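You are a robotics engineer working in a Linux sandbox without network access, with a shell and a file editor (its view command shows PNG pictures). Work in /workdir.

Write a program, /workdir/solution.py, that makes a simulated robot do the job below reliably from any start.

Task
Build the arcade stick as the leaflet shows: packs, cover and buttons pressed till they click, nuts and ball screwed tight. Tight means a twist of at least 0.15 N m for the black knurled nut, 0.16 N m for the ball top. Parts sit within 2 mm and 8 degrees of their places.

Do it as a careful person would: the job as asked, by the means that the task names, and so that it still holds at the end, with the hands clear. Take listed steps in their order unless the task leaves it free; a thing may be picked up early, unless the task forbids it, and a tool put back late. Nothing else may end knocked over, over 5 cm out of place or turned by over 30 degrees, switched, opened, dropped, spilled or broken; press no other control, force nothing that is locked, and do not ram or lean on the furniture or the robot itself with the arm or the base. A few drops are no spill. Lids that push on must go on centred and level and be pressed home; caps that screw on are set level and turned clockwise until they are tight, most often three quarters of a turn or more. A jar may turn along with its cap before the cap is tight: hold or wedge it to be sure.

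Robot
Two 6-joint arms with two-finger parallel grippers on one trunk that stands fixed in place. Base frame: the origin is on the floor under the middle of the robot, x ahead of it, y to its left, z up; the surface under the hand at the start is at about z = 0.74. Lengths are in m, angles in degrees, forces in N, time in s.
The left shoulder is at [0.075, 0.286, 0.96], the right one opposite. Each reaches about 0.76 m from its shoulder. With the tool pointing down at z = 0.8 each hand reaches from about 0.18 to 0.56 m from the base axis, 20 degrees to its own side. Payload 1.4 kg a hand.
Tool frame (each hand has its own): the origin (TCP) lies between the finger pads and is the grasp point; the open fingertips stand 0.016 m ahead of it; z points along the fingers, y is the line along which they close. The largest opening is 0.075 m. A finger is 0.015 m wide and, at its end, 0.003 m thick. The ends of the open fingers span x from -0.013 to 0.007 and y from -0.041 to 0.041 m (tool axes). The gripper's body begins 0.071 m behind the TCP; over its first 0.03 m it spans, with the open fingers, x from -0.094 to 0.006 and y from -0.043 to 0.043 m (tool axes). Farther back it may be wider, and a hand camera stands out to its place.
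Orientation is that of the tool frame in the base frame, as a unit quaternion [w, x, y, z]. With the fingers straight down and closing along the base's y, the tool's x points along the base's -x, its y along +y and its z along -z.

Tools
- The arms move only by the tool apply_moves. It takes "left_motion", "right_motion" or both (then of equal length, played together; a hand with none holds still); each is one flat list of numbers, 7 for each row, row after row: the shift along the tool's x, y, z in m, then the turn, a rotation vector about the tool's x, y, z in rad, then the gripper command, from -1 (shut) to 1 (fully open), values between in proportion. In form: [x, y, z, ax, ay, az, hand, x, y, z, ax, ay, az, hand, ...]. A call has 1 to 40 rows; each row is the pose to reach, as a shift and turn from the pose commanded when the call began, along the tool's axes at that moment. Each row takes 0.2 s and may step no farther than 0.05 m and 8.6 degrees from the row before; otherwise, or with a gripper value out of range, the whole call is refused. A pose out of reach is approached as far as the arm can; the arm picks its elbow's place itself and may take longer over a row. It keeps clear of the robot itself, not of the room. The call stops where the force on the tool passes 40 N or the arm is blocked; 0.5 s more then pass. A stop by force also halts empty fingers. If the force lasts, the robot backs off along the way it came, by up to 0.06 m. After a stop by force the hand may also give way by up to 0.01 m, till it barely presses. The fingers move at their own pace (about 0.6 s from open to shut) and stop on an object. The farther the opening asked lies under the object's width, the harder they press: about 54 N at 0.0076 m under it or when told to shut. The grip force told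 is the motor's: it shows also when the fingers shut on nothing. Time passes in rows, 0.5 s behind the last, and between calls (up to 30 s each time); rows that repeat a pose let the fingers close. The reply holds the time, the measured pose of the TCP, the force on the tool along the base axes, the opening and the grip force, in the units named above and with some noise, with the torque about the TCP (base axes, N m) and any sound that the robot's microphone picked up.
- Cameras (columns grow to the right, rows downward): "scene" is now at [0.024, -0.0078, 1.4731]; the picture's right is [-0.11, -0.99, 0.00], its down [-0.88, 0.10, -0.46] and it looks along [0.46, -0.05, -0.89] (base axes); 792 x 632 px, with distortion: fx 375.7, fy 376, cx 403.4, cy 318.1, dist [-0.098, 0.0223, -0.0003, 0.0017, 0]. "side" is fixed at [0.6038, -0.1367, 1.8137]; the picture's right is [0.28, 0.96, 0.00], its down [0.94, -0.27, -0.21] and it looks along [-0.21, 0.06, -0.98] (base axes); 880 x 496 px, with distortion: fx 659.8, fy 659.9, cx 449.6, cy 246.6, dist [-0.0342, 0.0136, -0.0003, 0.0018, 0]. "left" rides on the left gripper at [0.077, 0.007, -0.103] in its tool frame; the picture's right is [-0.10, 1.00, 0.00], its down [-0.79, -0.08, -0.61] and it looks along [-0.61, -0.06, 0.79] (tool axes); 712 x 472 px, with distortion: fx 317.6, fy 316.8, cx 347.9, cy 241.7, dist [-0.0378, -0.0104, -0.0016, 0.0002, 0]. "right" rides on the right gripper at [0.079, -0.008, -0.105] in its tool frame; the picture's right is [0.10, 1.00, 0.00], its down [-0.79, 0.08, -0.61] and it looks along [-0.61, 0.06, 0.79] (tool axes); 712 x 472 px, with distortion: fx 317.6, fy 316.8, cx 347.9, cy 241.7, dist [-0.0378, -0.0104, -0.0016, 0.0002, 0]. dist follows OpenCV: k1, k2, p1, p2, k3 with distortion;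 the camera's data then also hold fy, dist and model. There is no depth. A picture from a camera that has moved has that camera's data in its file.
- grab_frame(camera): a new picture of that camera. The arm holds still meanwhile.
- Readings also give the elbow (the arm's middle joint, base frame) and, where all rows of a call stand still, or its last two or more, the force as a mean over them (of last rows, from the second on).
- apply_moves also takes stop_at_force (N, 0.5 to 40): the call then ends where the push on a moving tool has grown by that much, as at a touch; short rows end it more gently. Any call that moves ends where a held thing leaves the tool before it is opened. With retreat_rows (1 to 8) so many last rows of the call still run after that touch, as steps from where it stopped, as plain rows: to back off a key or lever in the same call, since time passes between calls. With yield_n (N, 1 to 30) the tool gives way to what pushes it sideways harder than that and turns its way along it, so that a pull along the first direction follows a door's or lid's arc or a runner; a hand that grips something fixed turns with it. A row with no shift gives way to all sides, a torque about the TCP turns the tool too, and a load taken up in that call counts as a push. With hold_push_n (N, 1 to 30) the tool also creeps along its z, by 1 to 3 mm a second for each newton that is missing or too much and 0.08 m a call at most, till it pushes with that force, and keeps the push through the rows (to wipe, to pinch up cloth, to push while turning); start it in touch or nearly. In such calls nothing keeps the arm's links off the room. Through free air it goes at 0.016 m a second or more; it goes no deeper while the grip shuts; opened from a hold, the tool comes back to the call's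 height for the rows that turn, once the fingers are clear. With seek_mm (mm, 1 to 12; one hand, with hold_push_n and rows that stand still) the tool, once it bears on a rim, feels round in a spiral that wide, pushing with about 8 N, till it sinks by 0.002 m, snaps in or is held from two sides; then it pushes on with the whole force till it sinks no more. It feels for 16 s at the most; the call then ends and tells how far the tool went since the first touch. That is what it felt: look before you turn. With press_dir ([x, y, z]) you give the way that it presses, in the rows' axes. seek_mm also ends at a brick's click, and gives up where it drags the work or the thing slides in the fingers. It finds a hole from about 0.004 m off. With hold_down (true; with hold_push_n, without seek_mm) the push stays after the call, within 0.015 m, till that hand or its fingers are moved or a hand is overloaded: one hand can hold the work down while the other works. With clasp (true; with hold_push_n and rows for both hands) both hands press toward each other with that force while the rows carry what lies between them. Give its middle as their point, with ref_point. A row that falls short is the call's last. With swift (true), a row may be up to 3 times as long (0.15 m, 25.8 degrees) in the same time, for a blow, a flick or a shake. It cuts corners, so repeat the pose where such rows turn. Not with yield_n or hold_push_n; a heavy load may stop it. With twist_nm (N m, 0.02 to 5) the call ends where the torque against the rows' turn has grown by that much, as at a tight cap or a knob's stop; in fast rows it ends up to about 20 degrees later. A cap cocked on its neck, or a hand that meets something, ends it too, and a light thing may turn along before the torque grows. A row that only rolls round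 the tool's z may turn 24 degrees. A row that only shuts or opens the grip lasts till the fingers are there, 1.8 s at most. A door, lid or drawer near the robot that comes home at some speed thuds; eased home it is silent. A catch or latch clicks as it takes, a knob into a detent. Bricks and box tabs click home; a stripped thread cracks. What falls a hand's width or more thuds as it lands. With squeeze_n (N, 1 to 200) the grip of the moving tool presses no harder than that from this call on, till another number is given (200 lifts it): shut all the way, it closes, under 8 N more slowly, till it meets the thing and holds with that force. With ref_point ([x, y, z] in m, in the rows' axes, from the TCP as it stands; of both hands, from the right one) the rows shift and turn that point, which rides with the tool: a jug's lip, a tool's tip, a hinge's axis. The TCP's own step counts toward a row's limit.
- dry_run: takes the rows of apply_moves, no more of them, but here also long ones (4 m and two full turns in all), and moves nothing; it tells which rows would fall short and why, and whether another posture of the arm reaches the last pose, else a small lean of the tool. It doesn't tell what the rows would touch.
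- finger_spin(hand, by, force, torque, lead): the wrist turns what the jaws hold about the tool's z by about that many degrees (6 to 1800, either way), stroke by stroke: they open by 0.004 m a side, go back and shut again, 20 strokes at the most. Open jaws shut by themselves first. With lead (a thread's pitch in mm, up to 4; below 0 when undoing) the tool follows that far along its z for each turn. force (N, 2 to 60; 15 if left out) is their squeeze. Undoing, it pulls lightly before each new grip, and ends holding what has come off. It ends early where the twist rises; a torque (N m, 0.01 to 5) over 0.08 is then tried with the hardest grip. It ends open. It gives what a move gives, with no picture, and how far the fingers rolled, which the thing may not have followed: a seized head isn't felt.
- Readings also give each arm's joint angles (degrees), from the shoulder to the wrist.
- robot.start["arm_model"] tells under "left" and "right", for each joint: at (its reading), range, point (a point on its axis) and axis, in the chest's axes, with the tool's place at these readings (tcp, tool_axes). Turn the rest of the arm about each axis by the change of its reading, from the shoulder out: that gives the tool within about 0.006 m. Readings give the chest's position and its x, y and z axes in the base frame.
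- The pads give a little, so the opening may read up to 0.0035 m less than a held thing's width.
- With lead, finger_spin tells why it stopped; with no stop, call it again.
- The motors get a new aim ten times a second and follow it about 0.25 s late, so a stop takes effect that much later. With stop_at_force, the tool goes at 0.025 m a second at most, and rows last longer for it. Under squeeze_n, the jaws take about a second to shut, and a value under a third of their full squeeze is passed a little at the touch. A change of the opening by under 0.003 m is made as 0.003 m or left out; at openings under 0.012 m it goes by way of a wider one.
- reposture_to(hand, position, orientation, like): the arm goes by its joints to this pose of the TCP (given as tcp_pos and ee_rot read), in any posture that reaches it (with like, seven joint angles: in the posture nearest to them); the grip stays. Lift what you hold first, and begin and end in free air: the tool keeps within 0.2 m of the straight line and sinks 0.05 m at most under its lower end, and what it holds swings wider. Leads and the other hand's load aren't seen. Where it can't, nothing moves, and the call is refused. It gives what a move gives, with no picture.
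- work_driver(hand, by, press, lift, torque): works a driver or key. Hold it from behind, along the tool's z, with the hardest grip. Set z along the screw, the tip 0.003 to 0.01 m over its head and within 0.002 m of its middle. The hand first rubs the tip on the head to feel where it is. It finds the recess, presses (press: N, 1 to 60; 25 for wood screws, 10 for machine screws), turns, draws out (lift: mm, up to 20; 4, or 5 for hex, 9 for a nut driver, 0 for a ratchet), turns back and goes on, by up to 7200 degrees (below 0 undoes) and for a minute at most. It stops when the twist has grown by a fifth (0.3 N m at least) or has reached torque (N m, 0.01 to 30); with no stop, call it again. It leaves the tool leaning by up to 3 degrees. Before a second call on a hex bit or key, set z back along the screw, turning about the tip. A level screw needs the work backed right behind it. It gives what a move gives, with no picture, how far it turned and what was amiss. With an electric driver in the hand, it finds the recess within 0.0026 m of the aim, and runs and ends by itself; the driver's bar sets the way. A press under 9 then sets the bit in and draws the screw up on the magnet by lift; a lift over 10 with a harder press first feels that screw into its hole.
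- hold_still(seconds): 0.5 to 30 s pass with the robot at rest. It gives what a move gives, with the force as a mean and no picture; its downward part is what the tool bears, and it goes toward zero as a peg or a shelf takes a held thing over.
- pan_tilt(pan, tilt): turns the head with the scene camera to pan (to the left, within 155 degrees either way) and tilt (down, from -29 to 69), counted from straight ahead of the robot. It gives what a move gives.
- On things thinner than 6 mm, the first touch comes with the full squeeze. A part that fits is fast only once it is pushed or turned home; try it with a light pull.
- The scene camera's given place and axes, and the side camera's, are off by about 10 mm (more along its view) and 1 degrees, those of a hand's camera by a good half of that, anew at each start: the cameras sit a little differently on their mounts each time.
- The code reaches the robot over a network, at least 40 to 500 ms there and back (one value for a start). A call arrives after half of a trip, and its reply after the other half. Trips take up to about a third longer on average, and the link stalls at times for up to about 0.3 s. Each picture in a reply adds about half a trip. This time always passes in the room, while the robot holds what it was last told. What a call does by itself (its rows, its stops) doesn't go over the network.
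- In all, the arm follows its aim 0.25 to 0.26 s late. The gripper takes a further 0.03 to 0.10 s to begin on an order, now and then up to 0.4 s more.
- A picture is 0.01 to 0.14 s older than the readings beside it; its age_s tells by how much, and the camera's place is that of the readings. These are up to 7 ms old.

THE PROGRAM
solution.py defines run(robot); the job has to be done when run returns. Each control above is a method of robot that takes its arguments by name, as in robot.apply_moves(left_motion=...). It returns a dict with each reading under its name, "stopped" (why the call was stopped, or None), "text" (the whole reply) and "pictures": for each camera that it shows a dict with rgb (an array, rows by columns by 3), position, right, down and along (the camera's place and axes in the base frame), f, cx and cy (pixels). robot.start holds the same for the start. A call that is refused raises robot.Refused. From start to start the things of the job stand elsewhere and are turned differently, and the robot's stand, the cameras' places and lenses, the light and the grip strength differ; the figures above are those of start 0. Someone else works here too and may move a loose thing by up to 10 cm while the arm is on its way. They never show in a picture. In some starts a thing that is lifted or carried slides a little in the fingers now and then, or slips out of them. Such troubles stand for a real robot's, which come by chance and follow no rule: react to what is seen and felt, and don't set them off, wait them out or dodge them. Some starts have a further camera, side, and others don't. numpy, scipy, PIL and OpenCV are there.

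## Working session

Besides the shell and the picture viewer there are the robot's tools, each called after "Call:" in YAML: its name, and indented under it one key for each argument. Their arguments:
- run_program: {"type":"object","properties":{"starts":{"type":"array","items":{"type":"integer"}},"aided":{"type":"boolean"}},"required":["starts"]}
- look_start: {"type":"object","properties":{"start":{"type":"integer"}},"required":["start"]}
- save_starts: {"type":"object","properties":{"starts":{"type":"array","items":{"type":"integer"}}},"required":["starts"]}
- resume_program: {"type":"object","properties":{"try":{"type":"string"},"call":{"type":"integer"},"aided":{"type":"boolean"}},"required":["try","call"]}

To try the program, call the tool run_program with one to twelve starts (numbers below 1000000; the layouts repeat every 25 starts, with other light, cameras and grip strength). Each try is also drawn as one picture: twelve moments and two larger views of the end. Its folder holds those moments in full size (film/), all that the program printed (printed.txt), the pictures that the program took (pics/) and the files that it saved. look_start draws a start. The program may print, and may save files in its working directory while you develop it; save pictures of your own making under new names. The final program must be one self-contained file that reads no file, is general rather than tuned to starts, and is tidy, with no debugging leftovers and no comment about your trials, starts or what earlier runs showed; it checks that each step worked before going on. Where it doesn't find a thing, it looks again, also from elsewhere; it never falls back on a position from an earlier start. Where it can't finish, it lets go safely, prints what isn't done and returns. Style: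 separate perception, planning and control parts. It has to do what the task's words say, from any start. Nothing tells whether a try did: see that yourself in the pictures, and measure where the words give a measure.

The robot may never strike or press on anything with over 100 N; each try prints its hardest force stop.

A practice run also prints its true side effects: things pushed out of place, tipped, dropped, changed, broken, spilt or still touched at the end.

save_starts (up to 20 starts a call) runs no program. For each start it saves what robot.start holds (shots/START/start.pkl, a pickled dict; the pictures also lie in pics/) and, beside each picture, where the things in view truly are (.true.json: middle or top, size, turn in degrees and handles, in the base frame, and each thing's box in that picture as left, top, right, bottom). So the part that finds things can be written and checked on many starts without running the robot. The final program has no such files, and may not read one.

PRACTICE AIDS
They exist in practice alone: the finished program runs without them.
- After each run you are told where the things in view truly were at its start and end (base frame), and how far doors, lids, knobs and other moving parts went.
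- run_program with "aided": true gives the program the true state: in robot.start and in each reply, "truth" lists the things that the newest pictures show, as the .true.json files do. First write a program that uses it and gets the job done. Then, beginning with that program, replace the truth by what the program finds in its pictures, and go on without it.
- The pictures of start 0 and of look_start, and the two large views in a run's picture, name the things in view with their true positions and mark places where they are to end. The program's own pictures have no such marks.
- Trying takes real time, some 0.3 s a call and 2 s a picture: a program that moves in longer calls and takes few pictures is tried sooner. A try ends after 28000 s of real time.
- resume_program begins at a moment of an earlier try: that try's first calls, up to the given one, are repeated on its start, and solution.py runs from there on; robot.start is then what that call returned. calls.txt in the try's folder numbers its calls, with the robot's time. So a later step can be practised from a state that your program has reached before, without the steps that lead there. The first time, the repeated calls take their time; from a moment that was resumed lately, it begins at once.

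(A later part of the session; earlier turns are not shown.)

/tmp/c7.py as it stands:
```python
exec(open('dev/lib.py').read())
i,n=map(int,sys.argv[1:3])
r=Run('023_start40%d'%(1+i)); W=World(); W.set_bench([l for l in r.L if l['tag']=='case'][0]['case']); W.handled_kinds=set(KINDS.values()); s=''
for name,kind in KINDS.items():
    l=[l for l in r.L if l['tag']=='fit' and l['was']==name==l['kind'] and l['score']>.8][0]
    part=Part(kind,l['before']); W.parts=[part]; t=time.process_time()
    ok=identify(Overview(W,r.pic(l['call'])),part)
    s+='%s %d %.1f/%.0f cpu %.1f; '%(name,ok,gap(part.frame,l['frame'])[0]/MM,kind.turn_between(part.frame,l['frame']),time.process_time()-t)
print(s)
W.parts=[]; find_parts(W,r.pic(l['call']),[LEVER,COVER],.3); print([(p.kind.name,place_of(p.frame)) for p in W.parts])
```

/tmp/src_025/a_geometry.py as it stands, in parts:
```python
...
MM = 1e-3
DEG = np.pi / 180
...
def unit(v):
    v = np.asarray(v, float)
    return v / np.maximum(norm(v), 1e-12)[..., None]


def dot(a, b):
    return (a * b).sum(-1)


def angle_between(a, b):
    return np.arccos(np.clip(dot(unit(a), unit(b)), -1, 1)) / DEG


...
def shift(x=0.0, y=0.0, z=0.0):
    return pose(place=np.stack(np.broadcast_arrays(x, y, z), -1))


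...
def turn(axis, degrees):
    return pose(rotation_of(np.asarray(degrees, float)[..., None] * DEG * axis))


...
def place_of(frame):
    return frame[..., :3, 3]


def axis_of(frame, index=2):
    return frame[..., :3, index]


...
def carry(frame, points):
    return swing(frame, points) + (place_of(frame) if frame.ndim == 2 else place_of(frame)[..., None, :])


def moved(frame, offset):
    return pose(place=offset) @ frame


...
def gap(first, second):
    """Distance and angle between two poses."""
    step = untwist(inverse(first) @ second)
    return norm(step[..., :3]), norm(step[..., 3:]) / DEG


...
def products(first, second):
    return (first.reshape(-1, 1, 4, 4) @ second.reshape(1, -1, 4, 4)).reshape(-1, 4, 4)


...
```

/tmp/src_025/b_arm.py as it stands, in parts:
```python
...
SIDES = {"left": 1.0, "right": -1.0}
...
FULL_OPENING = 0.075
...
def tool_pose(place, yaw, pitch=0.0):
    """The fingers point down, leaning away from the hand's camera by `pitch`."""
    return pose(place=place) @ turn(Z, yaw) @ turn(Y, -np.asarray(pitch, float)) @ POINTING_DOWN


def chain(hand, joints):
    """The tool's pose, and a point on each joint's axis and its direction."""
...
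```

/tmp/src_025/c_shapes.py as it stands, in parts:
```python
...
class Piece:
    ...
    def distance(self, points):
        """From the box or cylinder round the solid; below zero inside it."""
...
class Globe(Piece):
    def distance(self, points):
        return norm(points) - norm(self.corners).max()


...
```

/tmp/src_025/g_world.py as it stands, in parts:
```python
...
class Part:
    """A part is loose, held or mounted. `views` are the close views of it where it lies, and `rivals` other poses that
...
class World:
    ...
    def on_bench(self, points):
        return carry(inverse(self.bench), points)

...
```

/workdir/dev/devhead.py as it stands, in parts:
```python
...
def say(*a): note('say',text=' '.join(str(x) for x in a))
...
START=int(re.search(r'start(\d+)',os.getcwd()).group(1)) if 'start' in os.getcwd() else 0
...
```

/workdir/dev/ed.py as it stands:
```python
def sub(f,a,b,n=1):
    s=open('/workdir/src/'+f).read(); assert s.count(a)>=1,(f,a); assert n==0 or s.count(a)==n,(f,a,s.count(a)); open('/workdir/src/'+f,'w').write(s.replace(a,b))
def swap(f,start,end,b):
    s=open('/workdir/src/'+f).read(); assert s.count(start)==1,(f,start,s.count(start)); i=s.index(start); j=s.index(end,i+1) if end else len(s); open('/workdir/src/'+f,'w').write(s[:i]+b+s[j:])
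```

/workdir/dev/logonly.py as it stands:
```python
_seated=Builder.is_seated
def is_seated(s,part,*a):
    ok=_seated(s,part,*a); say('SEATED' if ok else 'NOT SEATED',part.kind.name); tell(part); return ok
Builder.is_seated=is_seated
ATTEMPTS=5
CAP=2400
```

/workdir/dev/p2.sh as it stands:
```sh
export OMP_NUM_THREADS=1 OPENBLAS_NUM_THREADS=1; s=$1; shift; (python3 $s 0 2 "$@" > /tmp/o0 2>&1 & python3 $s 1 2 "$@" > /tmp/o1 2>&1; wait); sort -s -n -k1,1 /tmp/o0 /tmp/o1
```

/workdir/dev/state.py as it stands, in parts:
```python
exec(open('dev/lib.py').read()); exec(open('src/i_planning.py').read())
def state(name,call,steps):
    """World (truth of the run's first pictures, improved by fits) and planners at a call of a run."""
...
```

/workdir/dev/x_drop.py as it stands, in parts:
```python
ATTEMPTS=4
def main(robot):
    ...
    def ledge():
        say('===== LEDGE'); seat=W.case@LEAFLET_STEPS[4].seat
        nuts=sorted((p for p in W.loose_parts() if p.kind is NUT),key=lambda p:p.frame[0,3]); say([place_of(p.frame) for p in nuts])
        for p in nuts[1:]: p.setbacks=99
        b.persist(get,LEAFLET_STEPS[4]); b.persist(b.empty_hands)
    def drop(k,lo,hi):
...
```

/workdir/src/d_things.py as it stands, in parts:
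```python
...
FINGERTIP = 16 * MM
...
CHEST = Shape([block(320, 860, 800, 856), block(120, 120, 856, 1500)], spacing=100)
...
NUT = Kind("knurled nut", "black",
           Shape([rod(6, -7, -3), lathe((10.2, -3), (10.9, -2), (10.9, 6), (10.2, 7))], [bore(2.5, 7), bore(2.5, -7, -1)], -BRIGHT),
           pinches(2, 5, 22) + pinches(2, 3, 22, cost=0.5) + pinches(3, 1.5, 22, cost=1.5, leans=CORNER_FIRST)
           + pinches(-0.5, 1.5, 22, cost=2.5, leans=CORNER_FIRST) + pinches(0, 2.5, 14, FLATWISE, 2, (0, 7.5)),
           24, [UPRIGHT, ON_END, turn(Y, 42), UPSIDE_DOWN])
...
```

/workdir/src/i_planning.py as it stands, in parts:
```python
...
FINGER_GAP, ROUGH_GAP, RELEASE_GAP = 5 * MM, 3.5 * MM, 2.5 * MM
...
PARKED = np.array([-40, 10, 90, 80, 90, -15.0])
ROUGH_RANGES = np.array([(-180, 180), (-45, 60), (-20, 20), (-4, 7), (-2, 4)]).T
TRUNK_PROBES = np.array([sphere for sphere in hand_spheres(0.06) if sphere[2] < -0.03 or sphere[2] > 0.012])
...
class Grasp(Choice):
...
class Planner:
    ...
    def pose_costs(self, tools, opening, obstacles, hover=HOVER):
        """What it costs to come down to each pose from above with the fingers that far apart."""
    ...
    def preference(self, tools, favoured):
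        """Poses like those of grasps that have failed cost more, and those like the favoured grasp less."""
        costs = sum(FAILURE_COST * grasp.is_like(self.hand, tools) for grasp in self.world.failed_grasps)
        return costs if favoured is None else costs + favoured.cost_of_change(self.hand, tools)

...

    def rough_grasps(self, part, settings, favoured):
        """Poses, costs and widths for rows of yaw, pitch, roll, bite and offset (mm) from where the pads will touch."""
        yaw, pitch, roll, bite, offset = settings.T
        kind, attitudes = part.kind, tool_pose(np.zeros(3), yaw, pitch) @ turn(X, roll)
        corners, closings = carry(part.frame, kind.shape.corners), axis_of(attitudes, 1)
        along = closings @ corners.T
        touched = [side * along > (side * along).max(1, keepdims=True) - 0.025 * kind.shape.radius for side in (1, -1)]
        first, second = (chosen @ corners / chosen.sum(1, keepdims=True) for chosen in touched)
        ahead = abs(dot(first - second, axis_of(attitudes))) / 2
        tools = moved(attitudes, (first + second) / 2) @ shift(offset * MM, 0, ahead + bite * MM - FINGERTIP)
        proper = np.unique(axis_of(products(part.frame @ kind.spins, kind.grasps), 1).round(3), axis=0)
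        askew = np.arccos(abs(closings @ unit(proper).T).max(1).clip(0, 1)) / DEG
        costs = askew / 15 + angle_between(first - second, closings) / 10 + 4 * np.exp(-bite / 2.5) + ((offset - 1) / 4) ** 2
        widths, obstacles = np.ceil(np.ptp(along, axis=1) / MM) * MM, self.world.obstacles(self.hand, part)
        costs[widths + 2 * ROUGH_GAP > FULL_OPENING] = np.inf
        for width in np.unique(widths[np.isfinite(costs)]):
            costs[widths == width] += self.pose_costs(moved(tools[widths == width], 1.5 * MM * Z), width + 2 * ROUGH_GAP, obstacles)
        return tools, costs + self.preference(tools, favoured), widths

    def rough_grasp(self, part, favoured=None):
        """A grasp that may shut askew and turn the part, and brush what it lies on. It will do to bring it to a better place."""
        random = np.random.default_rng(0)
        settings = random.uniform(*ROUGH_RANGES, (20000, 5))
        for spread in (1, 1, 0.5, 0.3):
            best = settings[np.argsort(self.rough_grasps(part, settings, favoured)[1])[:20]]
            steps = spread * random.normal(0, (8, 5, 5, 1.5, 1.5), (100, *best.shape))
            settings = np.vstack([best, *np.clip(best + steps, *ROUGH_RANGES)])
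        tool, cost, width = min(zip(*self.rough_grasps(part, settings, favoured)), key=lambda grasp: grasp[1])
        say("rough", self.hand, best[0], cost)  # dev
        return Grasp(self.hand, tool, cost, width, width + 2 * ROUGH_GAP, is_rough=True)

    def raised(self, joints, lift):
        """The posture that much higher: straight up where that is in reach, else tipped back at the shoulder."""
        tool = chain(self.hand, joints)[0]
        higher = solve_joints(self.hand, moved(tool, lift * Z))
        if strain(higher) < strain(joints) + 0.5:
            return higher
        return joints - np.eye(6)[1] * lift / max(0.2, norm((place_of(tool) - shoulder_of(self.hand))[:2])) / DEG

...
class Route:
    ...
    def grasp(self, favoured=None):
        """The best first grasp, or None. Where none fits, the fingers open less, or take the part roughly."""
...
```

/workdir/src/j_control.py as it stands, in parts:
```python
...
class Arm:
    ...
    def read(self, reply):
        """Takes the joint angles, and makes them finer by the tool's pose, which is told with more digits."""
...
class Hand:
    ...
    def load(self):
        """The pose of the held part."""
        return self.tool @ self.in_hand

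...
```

```bash
cd /workdir; cat > /tmp/a10.py <<'E'
exec(open('dev/state.py').read())
k=int(sys.argv[1])
for name,call,steps,kind in ([('023_start398',205,5,NUT),('025_start1023',41,0,NUT)],[('021_start385',140,4,NUT),('025_start1010',39,0,NUT)])[k]:
    r,W,PL=state(name,call,steps)
    f=[f for f in r.L if f['tag']=='fit' and f['call']<=call and f['kind']==kind.name and f['frame'][2,2]<.9][-1]['frame']
    W.parts=[p for p in W.parts if p.kind is not kind or p.state!='loose' or kind is NUT and gap(p.frame,f)[0]>.02]
    part=Part(kind,f); W.parts.append(part)
    o=[name+str(W.on_bench(place_of(f))/MM)]
    rng=np.random.default_rng(1)
    for h in SIDES:
        S=rng.uniform((-180,-45,-40,-4,-2),(180,60,40,7,4),(300000,5)); C=np.concatenate([PL[h].rough_grasps(part,s,None)[1] for s in np.split(S,15)])
        ok=np.isfinite(C); o.append(f'{h} feasible {ok.sum()}')
        for y in range(-180,180,20):
            m=ok&(S[:,0]>=y)&(S[:,0]<y+20)
            if m.any(): i=np.flatnonzero(m)[C[m].argmin()]; o.append(f'   {m.sum()} {S[i]} {C[i]:.1f}')
    print('\n'.join(o))
E
bash dev/p2.sh /tmp/a10.py
```

```text
left feasible 24
right feasible 0
left feasible 25
right feasible 0
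left feasible 12
right feasible 1
left feasible 14
right feasible 0
   1 [-60.37 -13.32   6.05  -2.9    3.04] 18.4
   1 [-56.11 -14.95   3.15  -2.9    1.13] 16.1
   2 [-59.84  -8.24  10.32  -2.1    2.36] 13.7
   3 [-61.04 -12.93   5.31  -2.72  -1.64] 17.4
   3 [-58.99 -12.77   4.52   0.09   1.31] 7.0
   9 [ 56.94 -18.06   0.41  -0.68   2.77] 11.5
   9 [ 56.94 -18.06   0.41  -0.68   2.77] 10.9
   10 [-62.16  -8.16   9.98  -2.49  -0.61] 15.3
   11 [-62.16  -8.16   9.98  -2.49  -0.61] 14.7
   12 [ 60.86 -12.63  -3.9   -1.47   0.53] 12.6
   15 [ 60.86 -12.63  -3.9   -1.47   0.53] 12.4
021_start385[-190.27   77.72  -48.39]
023_start398[-185.18   91.34  -48.36]
025_start1023[-184.51   91.49  -48.61]
025_start1010[-188.04   75.65  -48.84]
```

```bash
cd /workdir; cat > /tmp/e7.py <<'E'
exec(open('dev/state.py').read())
import re
out=[]
for d in sorted(glob.glob('runs/01[5-9]_start*')+glob.glob('runs/02*_start*'))[int(sys.argv[1])::2]:
    try: L=pickle.load(open(d+'/log.pkl','rb'))
    except Exception: continue
    for l in L:
        if l['tag']=='play':
            T=chain(l['hand'],l['aims'][[0,len(l['aims'])//2,-1],:6])[0]
            if place_of(T@shift(z=-.1))[:,0].min()>.3: continue
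            T=chain(l['hand'],l['aims'][:,:6])[0]; P=carry(T,TRUNK_PROBES[:,:3]); D=CHEST.distance(P.reshape(-1,3)).reshape(P.shape[:2])-TRUNK_PROBES[:,3]
            i=np.unravel_index(D.argmin(),D.shape); odd=[x for x in l['text'].splitlines() if re.search('reach|itself|short|own',x)]
            if D.min()<.018 or odd: out.append((round(D.min()*1e3,1),d[5:],l['call'],(TRUNK_PROBES[i[1]]*1e3).round().tolist(),(odd or [''])[0][:150]))
out.sort()
print('\n'.join(map(str,out[:14]+[o for o in out[14:] if o[-1]][:10])))
E
bash dev/p2.sh /tmp/e7.py
```

```text
(np.float64(9.6), '025_start1023', 86, [-6.0, 42.0, -50.0, 12.0], '')
(np.float64(10.0), '025_start1048', 158, [-6.0, 42.0, -50.0, 12.0], '')
(np.float64(10.7), '025_start1148', 59, [-6.0, 42.0, -50.0, 12.0], '')
(np.float64(10.9), '025_start1098', 84, [-6.0, 42.0, -50.0, 12.0], '')
(np.float64(11.0), '025_start1148', 76, [-6.0, 42.0, -50.0, 12.0], '')
(np.float64(11.5), '025_start1023', 71, [-6.0, -42.0, -50.0, 12.0], '')
(np.float64(11.8), '021_start385', 332, [-6.0, -42.0, -50.0, 12.0], '')
(np.float64(12.5), '025_start1123', 164, [78.0, 0.0, -104.0, 28.0], '')
(np.float64(12.6), '025_start1123', 166, [78.0, 0.0, -104.0, 28.0], '')
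(np.float64(12.7), '025_start1098', 72, [-6.0, -42.0, -50.0, 12.0], '')
(np.float64(12.9), '025_start1148', 42, [78.0, 0.0, -104.0, 28.0], '')
(np.float64(13.0), '025_start1073', 42, [-6.0, 42.0, -50.0, 12.0], '')
(np.float64(13.1), '025_start1148', 44, [78.0, 0.0, -104.0, 28.0], '')
(np.float64(13.1), '025_start1148', 46, [78.0, 0.0, -104.0, 28.0], '')
(np.float64(16.3), '021_start385', 311, [-6.0, -42.0, -50.0, 12.0], "left hand out of reach, approached as far as the arm can: row 8 (row 8: the arm would meet the robot's body; short by 0.004 m and 0.0 degrees)")
(np.float64(7.6), '018_start363', 141, [-88.0, 48.0, -58.0, 7.0], '')
(np.float64(11.0), '018_start363', 142, [-88.0, 48.0, -58.0, 7.0], '')
(np.float64(11.2), '018_start369', 218, [78.0, 0.0, -104.0, 28.0], '')
(np.float64(11.8), '025_start1060', 105, [-6.0, 42.0, -50.0, 12.0], '')
(np.float64(12.3), '023_start398', 206, [-6.0, 42.0, -50.0, 12.0], '')
(np.float64(13.0), '025_start1010', 72, [-6.0, -42.0, -50.0, 12.0], '')
(np.float64(13.4), '022_start390', 590, [-10.0, 33.0, -88.0, 21.0], '')
(np.float64(13.7), '025_start1010', 40, [78.0, 0.0, -104.0, 28.0], '')
(np.float64(13.8), '025_start1060', 88, [78.0, 0.0, -104.0, 28.0], '')
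(np.float64(14.0), '025_start1060', 66, [-6.0, -42.0, -50.0, 12.0], '')
(np.float64(14.0), '025_start1085', 78, [-6.0, -42.0, -50.0, 12.0], '')
(np.float64(14.1), '025_start1085', 97, [-6.0, 42.0, -50.0, 12.0], '')
(np.float64(14.2), '025_start1135', 63, [-6.0, -42.0, -50.0, 12.0], '')
(np.float64(14.5), '022_start388', 60, [78.0, 0.0, -104.0, 28.0], '')
(np.float64(25.5), '023_start398', 560, [4.0, 32.0, 15.0, 2.0], "right hand out of reach, approached as far as the arm can: row 9 (row 9: the arm would meet the robot's body; short by 0.003 m and 5.0 degrees)")
(np.float64(26.3), '023_start398', 267, [4.0, 32.0, 15.0, 2.0], "right hand out of reach, approached as far as the arm can: row 9 (row 9: the arm would meet the robot's body; short by 0.008 m and 13.0 degrees)")
```

```bash
cd /workdir; cat > /tmp/ed1.py <<'E'
exec(open('dev/ed.py').read())
sub('i_planning.py','''(-4, 7), (-2, 4)]).T''','''(-4, 7), (-2, 4), (-1, 1)]).T''')
swap('i_planning.py','    def rough_grasps(','    def raised(','''    def rough_grasps(self, part, settings, favoured):
        """Poses, costs and widths for rows of settings: the tool's yaw, pitch and roll, its bite and offset (mm) from
        where the pads will touch, and how far toward an end of a long part that is."""
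        yaw, pitch, roll, bite, offset, endward = settings.T
        kind, attitudes = part.kind, tool_pose(np.zeros(3), yaw, pitch) @ turn(X, roll)
        corners, closings = carry(part.frame, kind.shape.corners), axis_of(attitudes, 1)
        along, to_end = closings @ corners.T, axis_of(part.frame, 0) * np.subtract(*kind.shape.corners.max(0)[:2])
        touched = [side * along > (side * along).max(1, keepdims=True) - 0.025 * kind.shape.radius for side in (1, -1)]
        first, second = (chosen @ corners / chosen.sum(1, keepdims=True) for chosen in touched)
        middles = (first + second) / 2 + endward[:, None] * (to_end - closings * (closings @ to_end)[:, None])
        ahead = abs(dot(first - second, axis_of(attitudes))) / 2
        tools = moved(attitudes, middles) @ shift(offset * MM, 0, ahead + bite * MM - FINGERTIP)
        proper = np.unique(axis_of(products(part.frame @ kind.spins, kind.grasps), 1).round(3), axis=0)
        askew = np.arccos(abs(closings @ unit(proper).T).max(1).clip(0, 1)) / DEG
        costs = askew / 15 + angle_between(first - second, closings) / 10 + 4 * np.exp(-bite / 2.5) + ((offset - 1) / 4) ** 2 + endward ** 2
        widths, obstacles = np.ceil(np.ptp(along, axis=1) / MM) * MM, self.world.obstacles(self.hand, part)
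        costs[widths + 2 * ROUGH_GAP > FULL_OPENING] = np.inf
        for width in np.unique(widths[np.isfinite(costs)]):
            costs[widths == width] += self.pose_costs(moved(tools[widths == width], 1.5 * MM * Z), width + 2 * ROUGH_GAP, obstacles)
        return tools, costs + self.preference(tools, favoured), widths

    def rough_grasp(self, part, favoured=None):
        """A grasp that may shut askew and turn the part, and brush what it lies on. It will do to bring it to a better
        place. Shallow ones fit most easily, so half of the search begins with those."""
        random = np.random.default_rng(0)
        settings = random.uniform(*ROUGH_RANGES, (40000, 6))
        settings[::2, 3] = ROUGH_RANGES[0, 3]
        for spread in (1, 1, 0.5, 0.5, 0.3):
            best = settings[np.argsort(self.rough_grasps(part, settings, favoured)[1])[:20]]
            steps = spread * random.normal(0, (8, 5, 5, 1.5, 1.5, 0.3), (100, *best.shape))
            settings = np.vstack([best, *np.clip(best + steps, *ROUGH_RANGES)])
        tool, cost, width = min(zip(*self.rough_grasps(part, settings, favoured)), key=lambda grasp: grasp[1])
        say("rough", self.hand, best[0], cost)  # dev
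        return Grasp(self.hand, tool, cost, width, width + 2 * ROUGH_GAP, is_rough=True)

''')
E
python3 /tmp/ed1.py; grep -n -A3 "def raised" src/i_planning.py | head; bash dev/p2.sh /tmp/a9.py | grep -v inf
```

```text
174:    def raised(self, joints, lift):
175-        """The posture that much higher: straight up where that is in reach, else tipped back at the shoulder."""
176-        tool = chain(self.hand, joints)[0]
177-        higher = solve_joints(self.hand, moved(tool, lift * Z))
rough left [ 58.01 -14.79  -1.57   0.35   2.07  -0.37] 9.140021167657249
   width 0.023 off 36 lean 15 cpu 1.4 part in tool [-3.13 -1.17 15.26]
rough left [ 58.66 -15.8   -1.21   0.4    1.6    0.2 ] 8.65924000825372
   width 0.023 off 35 lean 16 cpu 1.4 part in tool [-2.71 -1.15 15.59]
rough right [-90.89   0.42 -19.9    6.98   1.08  -0.44] 3.5015831053952455
   width 0.045 off 25 lean 20 cpu 1.2 part in tool [15.78  0.02  6.45]
rough right [-90.89   0.42 -19.9    6.98   1.08  -0.44] 3.5015831053952455
  route right True 0.045 3.5015831053952455
rough left [-30.46  28.15  -2.18   6.02   0.23  -0.35] 7.150463688044179
   width 0.038 off 51 lean 30 cpu 0.8 part in tool [14.76  0.04 -9.48]
rough right [-28.65  -1.   -20.     3.83   0.69  -0.46] 5.408812430471365
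   width 0.043000000000000003 off 34 lean 19 cpu 1.2 part in tool [13.72  0.03  6.8 ]
rough left [-30.46  28.15  -2.18   6.02   0.23  -0.35] 7.150463688044179
rough right [-28.65  -1.   -20.     3.83   0.69  -0.46] 5.408812430471365
  route right True 0.043000000000000003 5.408812430471365
rough left [-58.8  -13.25   6.15  -0.67  -0.76  -0.22] 8.052776652275439
   width 0.023 off -29 lean 14 cpu 1.3 part in tool [-2.13  0.96 16.79]
rough right [-58.76 -13.87   5.27  -1.26  -1.15  -0.23] 9.150769524448217
   width 0.023 off -29 lean 15 cpu 1.1 part in tool [-0.23  0.97 16.95]
rough left [-58.59 -12.71   4.94   0.14   1.37  -0.19] 6.912326510969637
   width 0.024 off -26 lean 14 cpu 1.2 part in tool [-2.76  0.89 16.68]
rough right [-60.86 -11.08   7.97  -1.24   0.83  -0.05] 9.80089584986932
   width 0.023 off -28 lean 15 cpu 1.1 part in tool [-1.72  0.94 17.46]
rough right [-14.99  -1.64 -20.     7.     1.6    0.31] 2.573611934862721
   width 0.045 off -20 lean 20 cpu 1.2 part in tool [-13.02  -0.02   8.21]
rough right [-14.99  -1.64 -20.     7.     1.6    0.31] 2.573611934862721
  route right True 0.045 2.573611934862721
rough right [-48.04  -4.93  20.     6.41   0.25   0.17] 3.683326948156816
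   width 0.045 off 27 lean 20 cpu 1.0 part in tool [-3.57  0.02  5.64]
rough right [-48.04  -4.93  20.     6.41   0.25   0.17] 3.683326948156816
  route right True 0.045 3.683326948156816
021_start385 knurled nut [194.59  23.09 749.61] [-0.63  0.22  0.74]
023_start398 knurled nut [208.4  192.36 749.64] [-0.67  0.    0.74]
025_start1023 knurled nut [211.44 195.05 749.39] [-0.67 -0.02  0.74]
025_start1060 bay cover [ 447.74 -274.82  767.59] [ 0.7  -0.01 -0.71]
025_start1148 bay cover [ 381.74 -160.83  765.71] [ 0.41  0.69 -0.6 ]
025_start1010 knurled nut [221.41  31.22 749.16] [-0.62  0.26  0.74]
025_start1010 bay cover [ 456.04 -292.89  766.6 ] [-0.18 -0.61  0.77]
025_start1085 bay cover [ 286.55 -379.12  768.3 ] [0.52 0.51 0.69]
```

```bash
cd /workdir; cat dev/t_plan.py | head -40; (time bash dev/p2.sh dev/t_plan.py) 2>&1 | tail -32 | cut -c1-220
```

```text
exec(open('dev/lib.py').read()); exec(open('src/i_planning.py').read())
IDS=sum([pickle.load(open('dev/id%d.pkl'%i,'rb')) for i in (0,1)],[])
def truth_world(s,rng):
    T=TR[s]; w=[t for t in T if 'washer' in t['name']][0]['centre']; W=World(); C=shift(w[0]+.065,w[1]-.255,CASE_TOP); W.set_bench(C); W.leaflet=W.leaflet@shift(y=.012*(s in(8,19,23)))
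    for t in T:
        k=kind_of(t['name']); yaw=t['yaw']+{BATTERY:180,ENCODER:180,LEVER:90}.get(k,0); fr=turn(Z,yaw); c=np.array(t['centre'])
        if t['tilt']>70 or k is BALL: fr=turn(Z,rng.uniform(0,360))@turn(Y,t['tilt'])
        elif t['tilt']>3:
            l=W.on_bench(c); d=np.r_[l[:2]-MAT_AREA[0],MAT_AREA[1]-l[:2]]; out=np.array([-X,-Y,X,Y])[d.argmin()]; fr=turn(np.cross(Z,out),t['tilt'])@fr
        for o in IDS:
            if o['s']==s and o['centre']==t['centre'] and o['ok'] and o['kind']==k.name and not (k is BALL and t['tilt']<50): fr=W.case@o['frame']; c=place_of(fr)
        W.parts.append(Part(k,pose(fr[:3,:3],c)))
    return W
if __name__=='__main__':
  for s in (list(range(25)) if len(sys.argv)<4 else list(map(int,sys.argv[3:])))[int(sys.argv[1])::int(sys.argv[2])]:
    rng=np.random.default_rng(s); W=truth_world(s,rng); PL={h:Planner(W,Calibration(h,shift(.078,0,-.104))) for h in SIDES}; t0=time.time(); out=[]
    for p in PL.values(): p.calibration.terms[6:]=0; p.calibration.terms[18]=rng.normal()*.012
    for st in LEAFLET_STEPS:
        ps=[p for p in W.parts if p.kind is st.kind and p.state=='loose']
        if not ps: W.parts.append(Part(st.kind,W.case@st.seat,'mounted')); continue
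        p=ps[0]; txt=st.kind.name.split()[-1 if st.kind in (NUT,SLEEVE,WASHER,COVER) else 0][:3]+':'; plain=True
        if min(pl.viewpoint(place_of(p.frame),PARKED,.17,28,but=p).cost for pl in PL.values())>6: txt+='BADVIEW '; plain=False
        for n in range(6):
            R=Route(W,PL,p,st); g=R.grasp()
            if g is not None and (g.is_rough or g.opening-g.width<.009): txt+='tight'+('ROUGH%.1f '%g.cost if g.is_rough else ' '); plain=False
            if g is None: txt+='NOGRASP(seat %s)'%[round(float(c.min()),1) for c in R.seat_costs.values()]; plain=False; break
            G=inverse(p.frame)@g.tool; d=seat=R.to_seat(g.hand,G,g.width)
            if g.is_rough: d=R.to_station(g.hand,G,g.width)
            elif seat.cost>REGRASP_COST: d=min(seat,R.to_station(g.hand,G,g.width),key=cost_of)
            if not np.isfinite(d.cost): txt+='NODEST'; plain=False; break
            a,b=angle_between(axis_of(g.tool),-Z),angle_between(axis_of(d.tool),-Z); txt+=f"{g.hand[0].upper()}{a:.0f}>{b:.0f} "; plain&=n==0 and max(a,b)<25
            p.frame=d.tool@inverse(G)
            if d is seat:
                if st.kind is COVER: txt+='off%.0f tilt%.0f '%(G[0,3]/MM,angle_between(axis_of(p.frame),Z)); plain=False
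                break
            p.frame=moved(p.frame,-1.5*MM*Z)
        if st.kind is BALL and g is not None:
            c=PL[g.hand].showing_pose(inverse(G),PARKED,hand_spheres(.035)); o=[h for h in SIDES if h!=g.hand][0]; W.raised_hands[g.hand]=c.tool; p.state='held'; fr=c.tool@inverse(G)
            v=PL[o].viewpoint(place_of(fr),PARKED,.2,20,-axis_of(fr)); W.raised_hands.clear(); txt+='show z%.2f %.0f '%(c.tool[2,3],angle_between(place_of(v.tool@shift(.078,0,-.104))-place_of(fr),-axis_of(fr))); plain=False
        p.frame=W.case@st.seat; p.state='mounted'
0 15s 
1 5s 
2 8s 
3 7s 
4 9s 
5 4s 
6 10s 
7 4s 
8 6s 
9 30s nut:tight L34>34 L15>33 L27>15 [r165@15]
10 21s nut:tightROUGH3.7 L15>12 L27>15 [r165@15]
11 20s nut:tightROUGH3.0 R14>6 L19>23 [l165@0] bal:tightROUGH1.7 L33>33 L0>0 show z0.90 12 [l165@0]
12 10s 
13 10s 
14 10s 
15 11s 
16 4s 
17 8s 
18 9s 
19 6s 
20 7s 
21 16s 
22 6s 
23 17s nut:tightROUGH3.8 R15>15 L27>15 [l170@15]
24 15s 

real	2m17.462s
user	4m23.560s
sys	0m3.038s
```

```bash
cd /workdir; bash dev/p2.sh /tmp/c7.py | tail -12 | cut -c1-200; python3 - <<'E'
s=open('dev/x_drop.py').read()
s=s.replace('235','185').replace('ATTEMPTS=4','ATTEMPTS=5')
s=s[:s.index('    jobs=')]+"    ledge(); drop(2,60,135)\n"
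s=s.replace("key=lambda p:p.frame[0,3])","key=lambda p:p.frame[0,3] if START%25 in (10,23) else p.frame[2,2])")
open('dev/x_drop2.py','w').write(s)
E
python3 dev/build.py dev/logonly.py; python3 dev/fake.py 1 | tail -3; python3 dev/build.py dev/x_drop2.py; python3 -c "import solution"; cat dev/devhead.py | head -70
```

```text
battery pack 1 0.0/0 cpu 0.9; encoder 1 0.0/0 cpu 0.5; bay cover 1 0.0/0 cpu 0.5; lever unit 1 0.0/0 cpu 0.6; knurled nut 1 0.0/0 cpu 0.8; shaft sleeve 1 0.0/0 cpu 0.8; dust washer 1 0.0/0 cpu 0.8; ba
[]
battery pack 1 0.0/0 cpu 1.0; encoder 1 0.0/0 cpu 0.5; bay cover 1 0.0/0 cpu 0.5; lever unit 1 0.0/0 cpu 0.8; knurled nut 1 0.0/0 cpu 1.0; shaft sleeve 1 0.0/0 cpu 0.6; dust washer 1 0.0/0 cpu 1.0; ba
[]
2770 lines
345 606s END cpu 9
The arcade stick is built.
2796 lines
import os,pickle,time,re,traceback,sys
np.set_printoptions(precision=2,suppress=True,linewidth=190)
NOW=[0]; LOG=[]; NCALL=[0]; TRUTH=[None]
def note(tag,**kw):
    if 'picture' in kw:
        p=kw.pop('picture'); kw.update(camera=p.camera,told=p.told,tool=getattr(p,'tool',None)); p.number=NCALL[0]
    LOG.append(dict(tag=tag,call=NCALL[0],cpu=time.process_time(),**kw))
    if tag=='say': 
        with open('say.txt','a') as f: f.write('%d %.0fs %s\n'%(NCALL[0],NOW[0],kw['text']))
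def say(*a): note('say',text=' '.join(str(x) for x in a))
def dump(): pickle.dump(LOG,open('log.pkl','wb'))
CAP=1e9
class Capped(BaseException): pass
class Counted:
    def __init__(s,r): s.r=r; s.start=r.start; s.Refused=r.Refused
    def __getattr__(s,n):
        def f(**kw):
            if NOW[0]>CAP: raise Capped()
            NCALL[0]+=1; r=getattr(s.r,n)(**kw); NOW[0]=r.get('t',NOW[0])
            if 'truth' in r and n=='grab_frame': LOG.append(dict(tag='truth',call=NCALL[0],truth=r['truth'])); TRUTH[0]=r['truth']
            extra=[l for l in r.get('text','').split('\n') if not re.match(r'(t:|stops so far|left_|right_|chest|head |(left|right) joints allow)',l)]
            if n!='grab_frame' and (extra or r.get('stopped')): say('   >>',n,r.get('stopped'),' | '.join(e for e in extra if not r.get('stopped') or r['stopped'] not in e)[:400])
            return r
        return f
PU=np.array([MM]*3+[DEG]*3)
START=int(re.search(r'start(\d+)',os.getcwd()).group(1)) if 'start' in os.getcwd() else 0
NAMES={'lever':LEVER,'sleeve':SLEEVE,'washer':WASHER,'battery':BATTERY,'encoder':ENCODER,'cover':COVER,'nut':NUT,'ball':BALL,**{c+' button':k for c,k in BUTTONS.items()}}
def kind_of(n): return ([k for s,k in NAMES.items() if s in n]+[None])[0]
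def tell(part):
    if TRUTH[0]: say('  truth',[(t['centre'],t['yaw'],t['tilt']) for t in TRUTH[0] if kind_of(t['name']) is part.kind and norm(np.array(t['centre'])-place_of(part.frame))<.04])
def watch(hand,part):
    if TRUTH[0] and part.turned>1700: hand.robot.grab_frame(camera=hand.name); NOPIC.append(NCALL[0]); note('extra'); tell(part)
NOPIC=[]
_carry=Builder.carry_out
def carry_out(s,step):
    say('=====',LEAFLET_STEPS.index(step),step.kind.name,'cpu %.0f'%time.process_time()); dump(); _carry(s,step); say('  done',step.kind.name,'fast',s.mounted[step].is_fast)
Builder.carry_out=carry_out
_persist=Builder.persist
def persist(s,action,*a):
    try: ok=_persist(s,action,*a)
    except Exception as e: print("CRASH",repr(e)[:80]); say('CRASH',traceback.format_exc()); s.crew.recover(); ok=False
    if not ok: say('GAVE UP',action.__name__)
    return ok or bool(a)
Builder.persist=persist
def main(robot): Builder(robot).build()
def run(robot):
    robot=Counted(robot)
    try: main(robot)
    except Capped: say('CAPPED'); print('capped')
    except Exception as e: print("CRASH",repr(e)[:80]); say('CRASH',traceback.format_exc())
    say('END cpu %.0f'%time.process_time()); dump()
```

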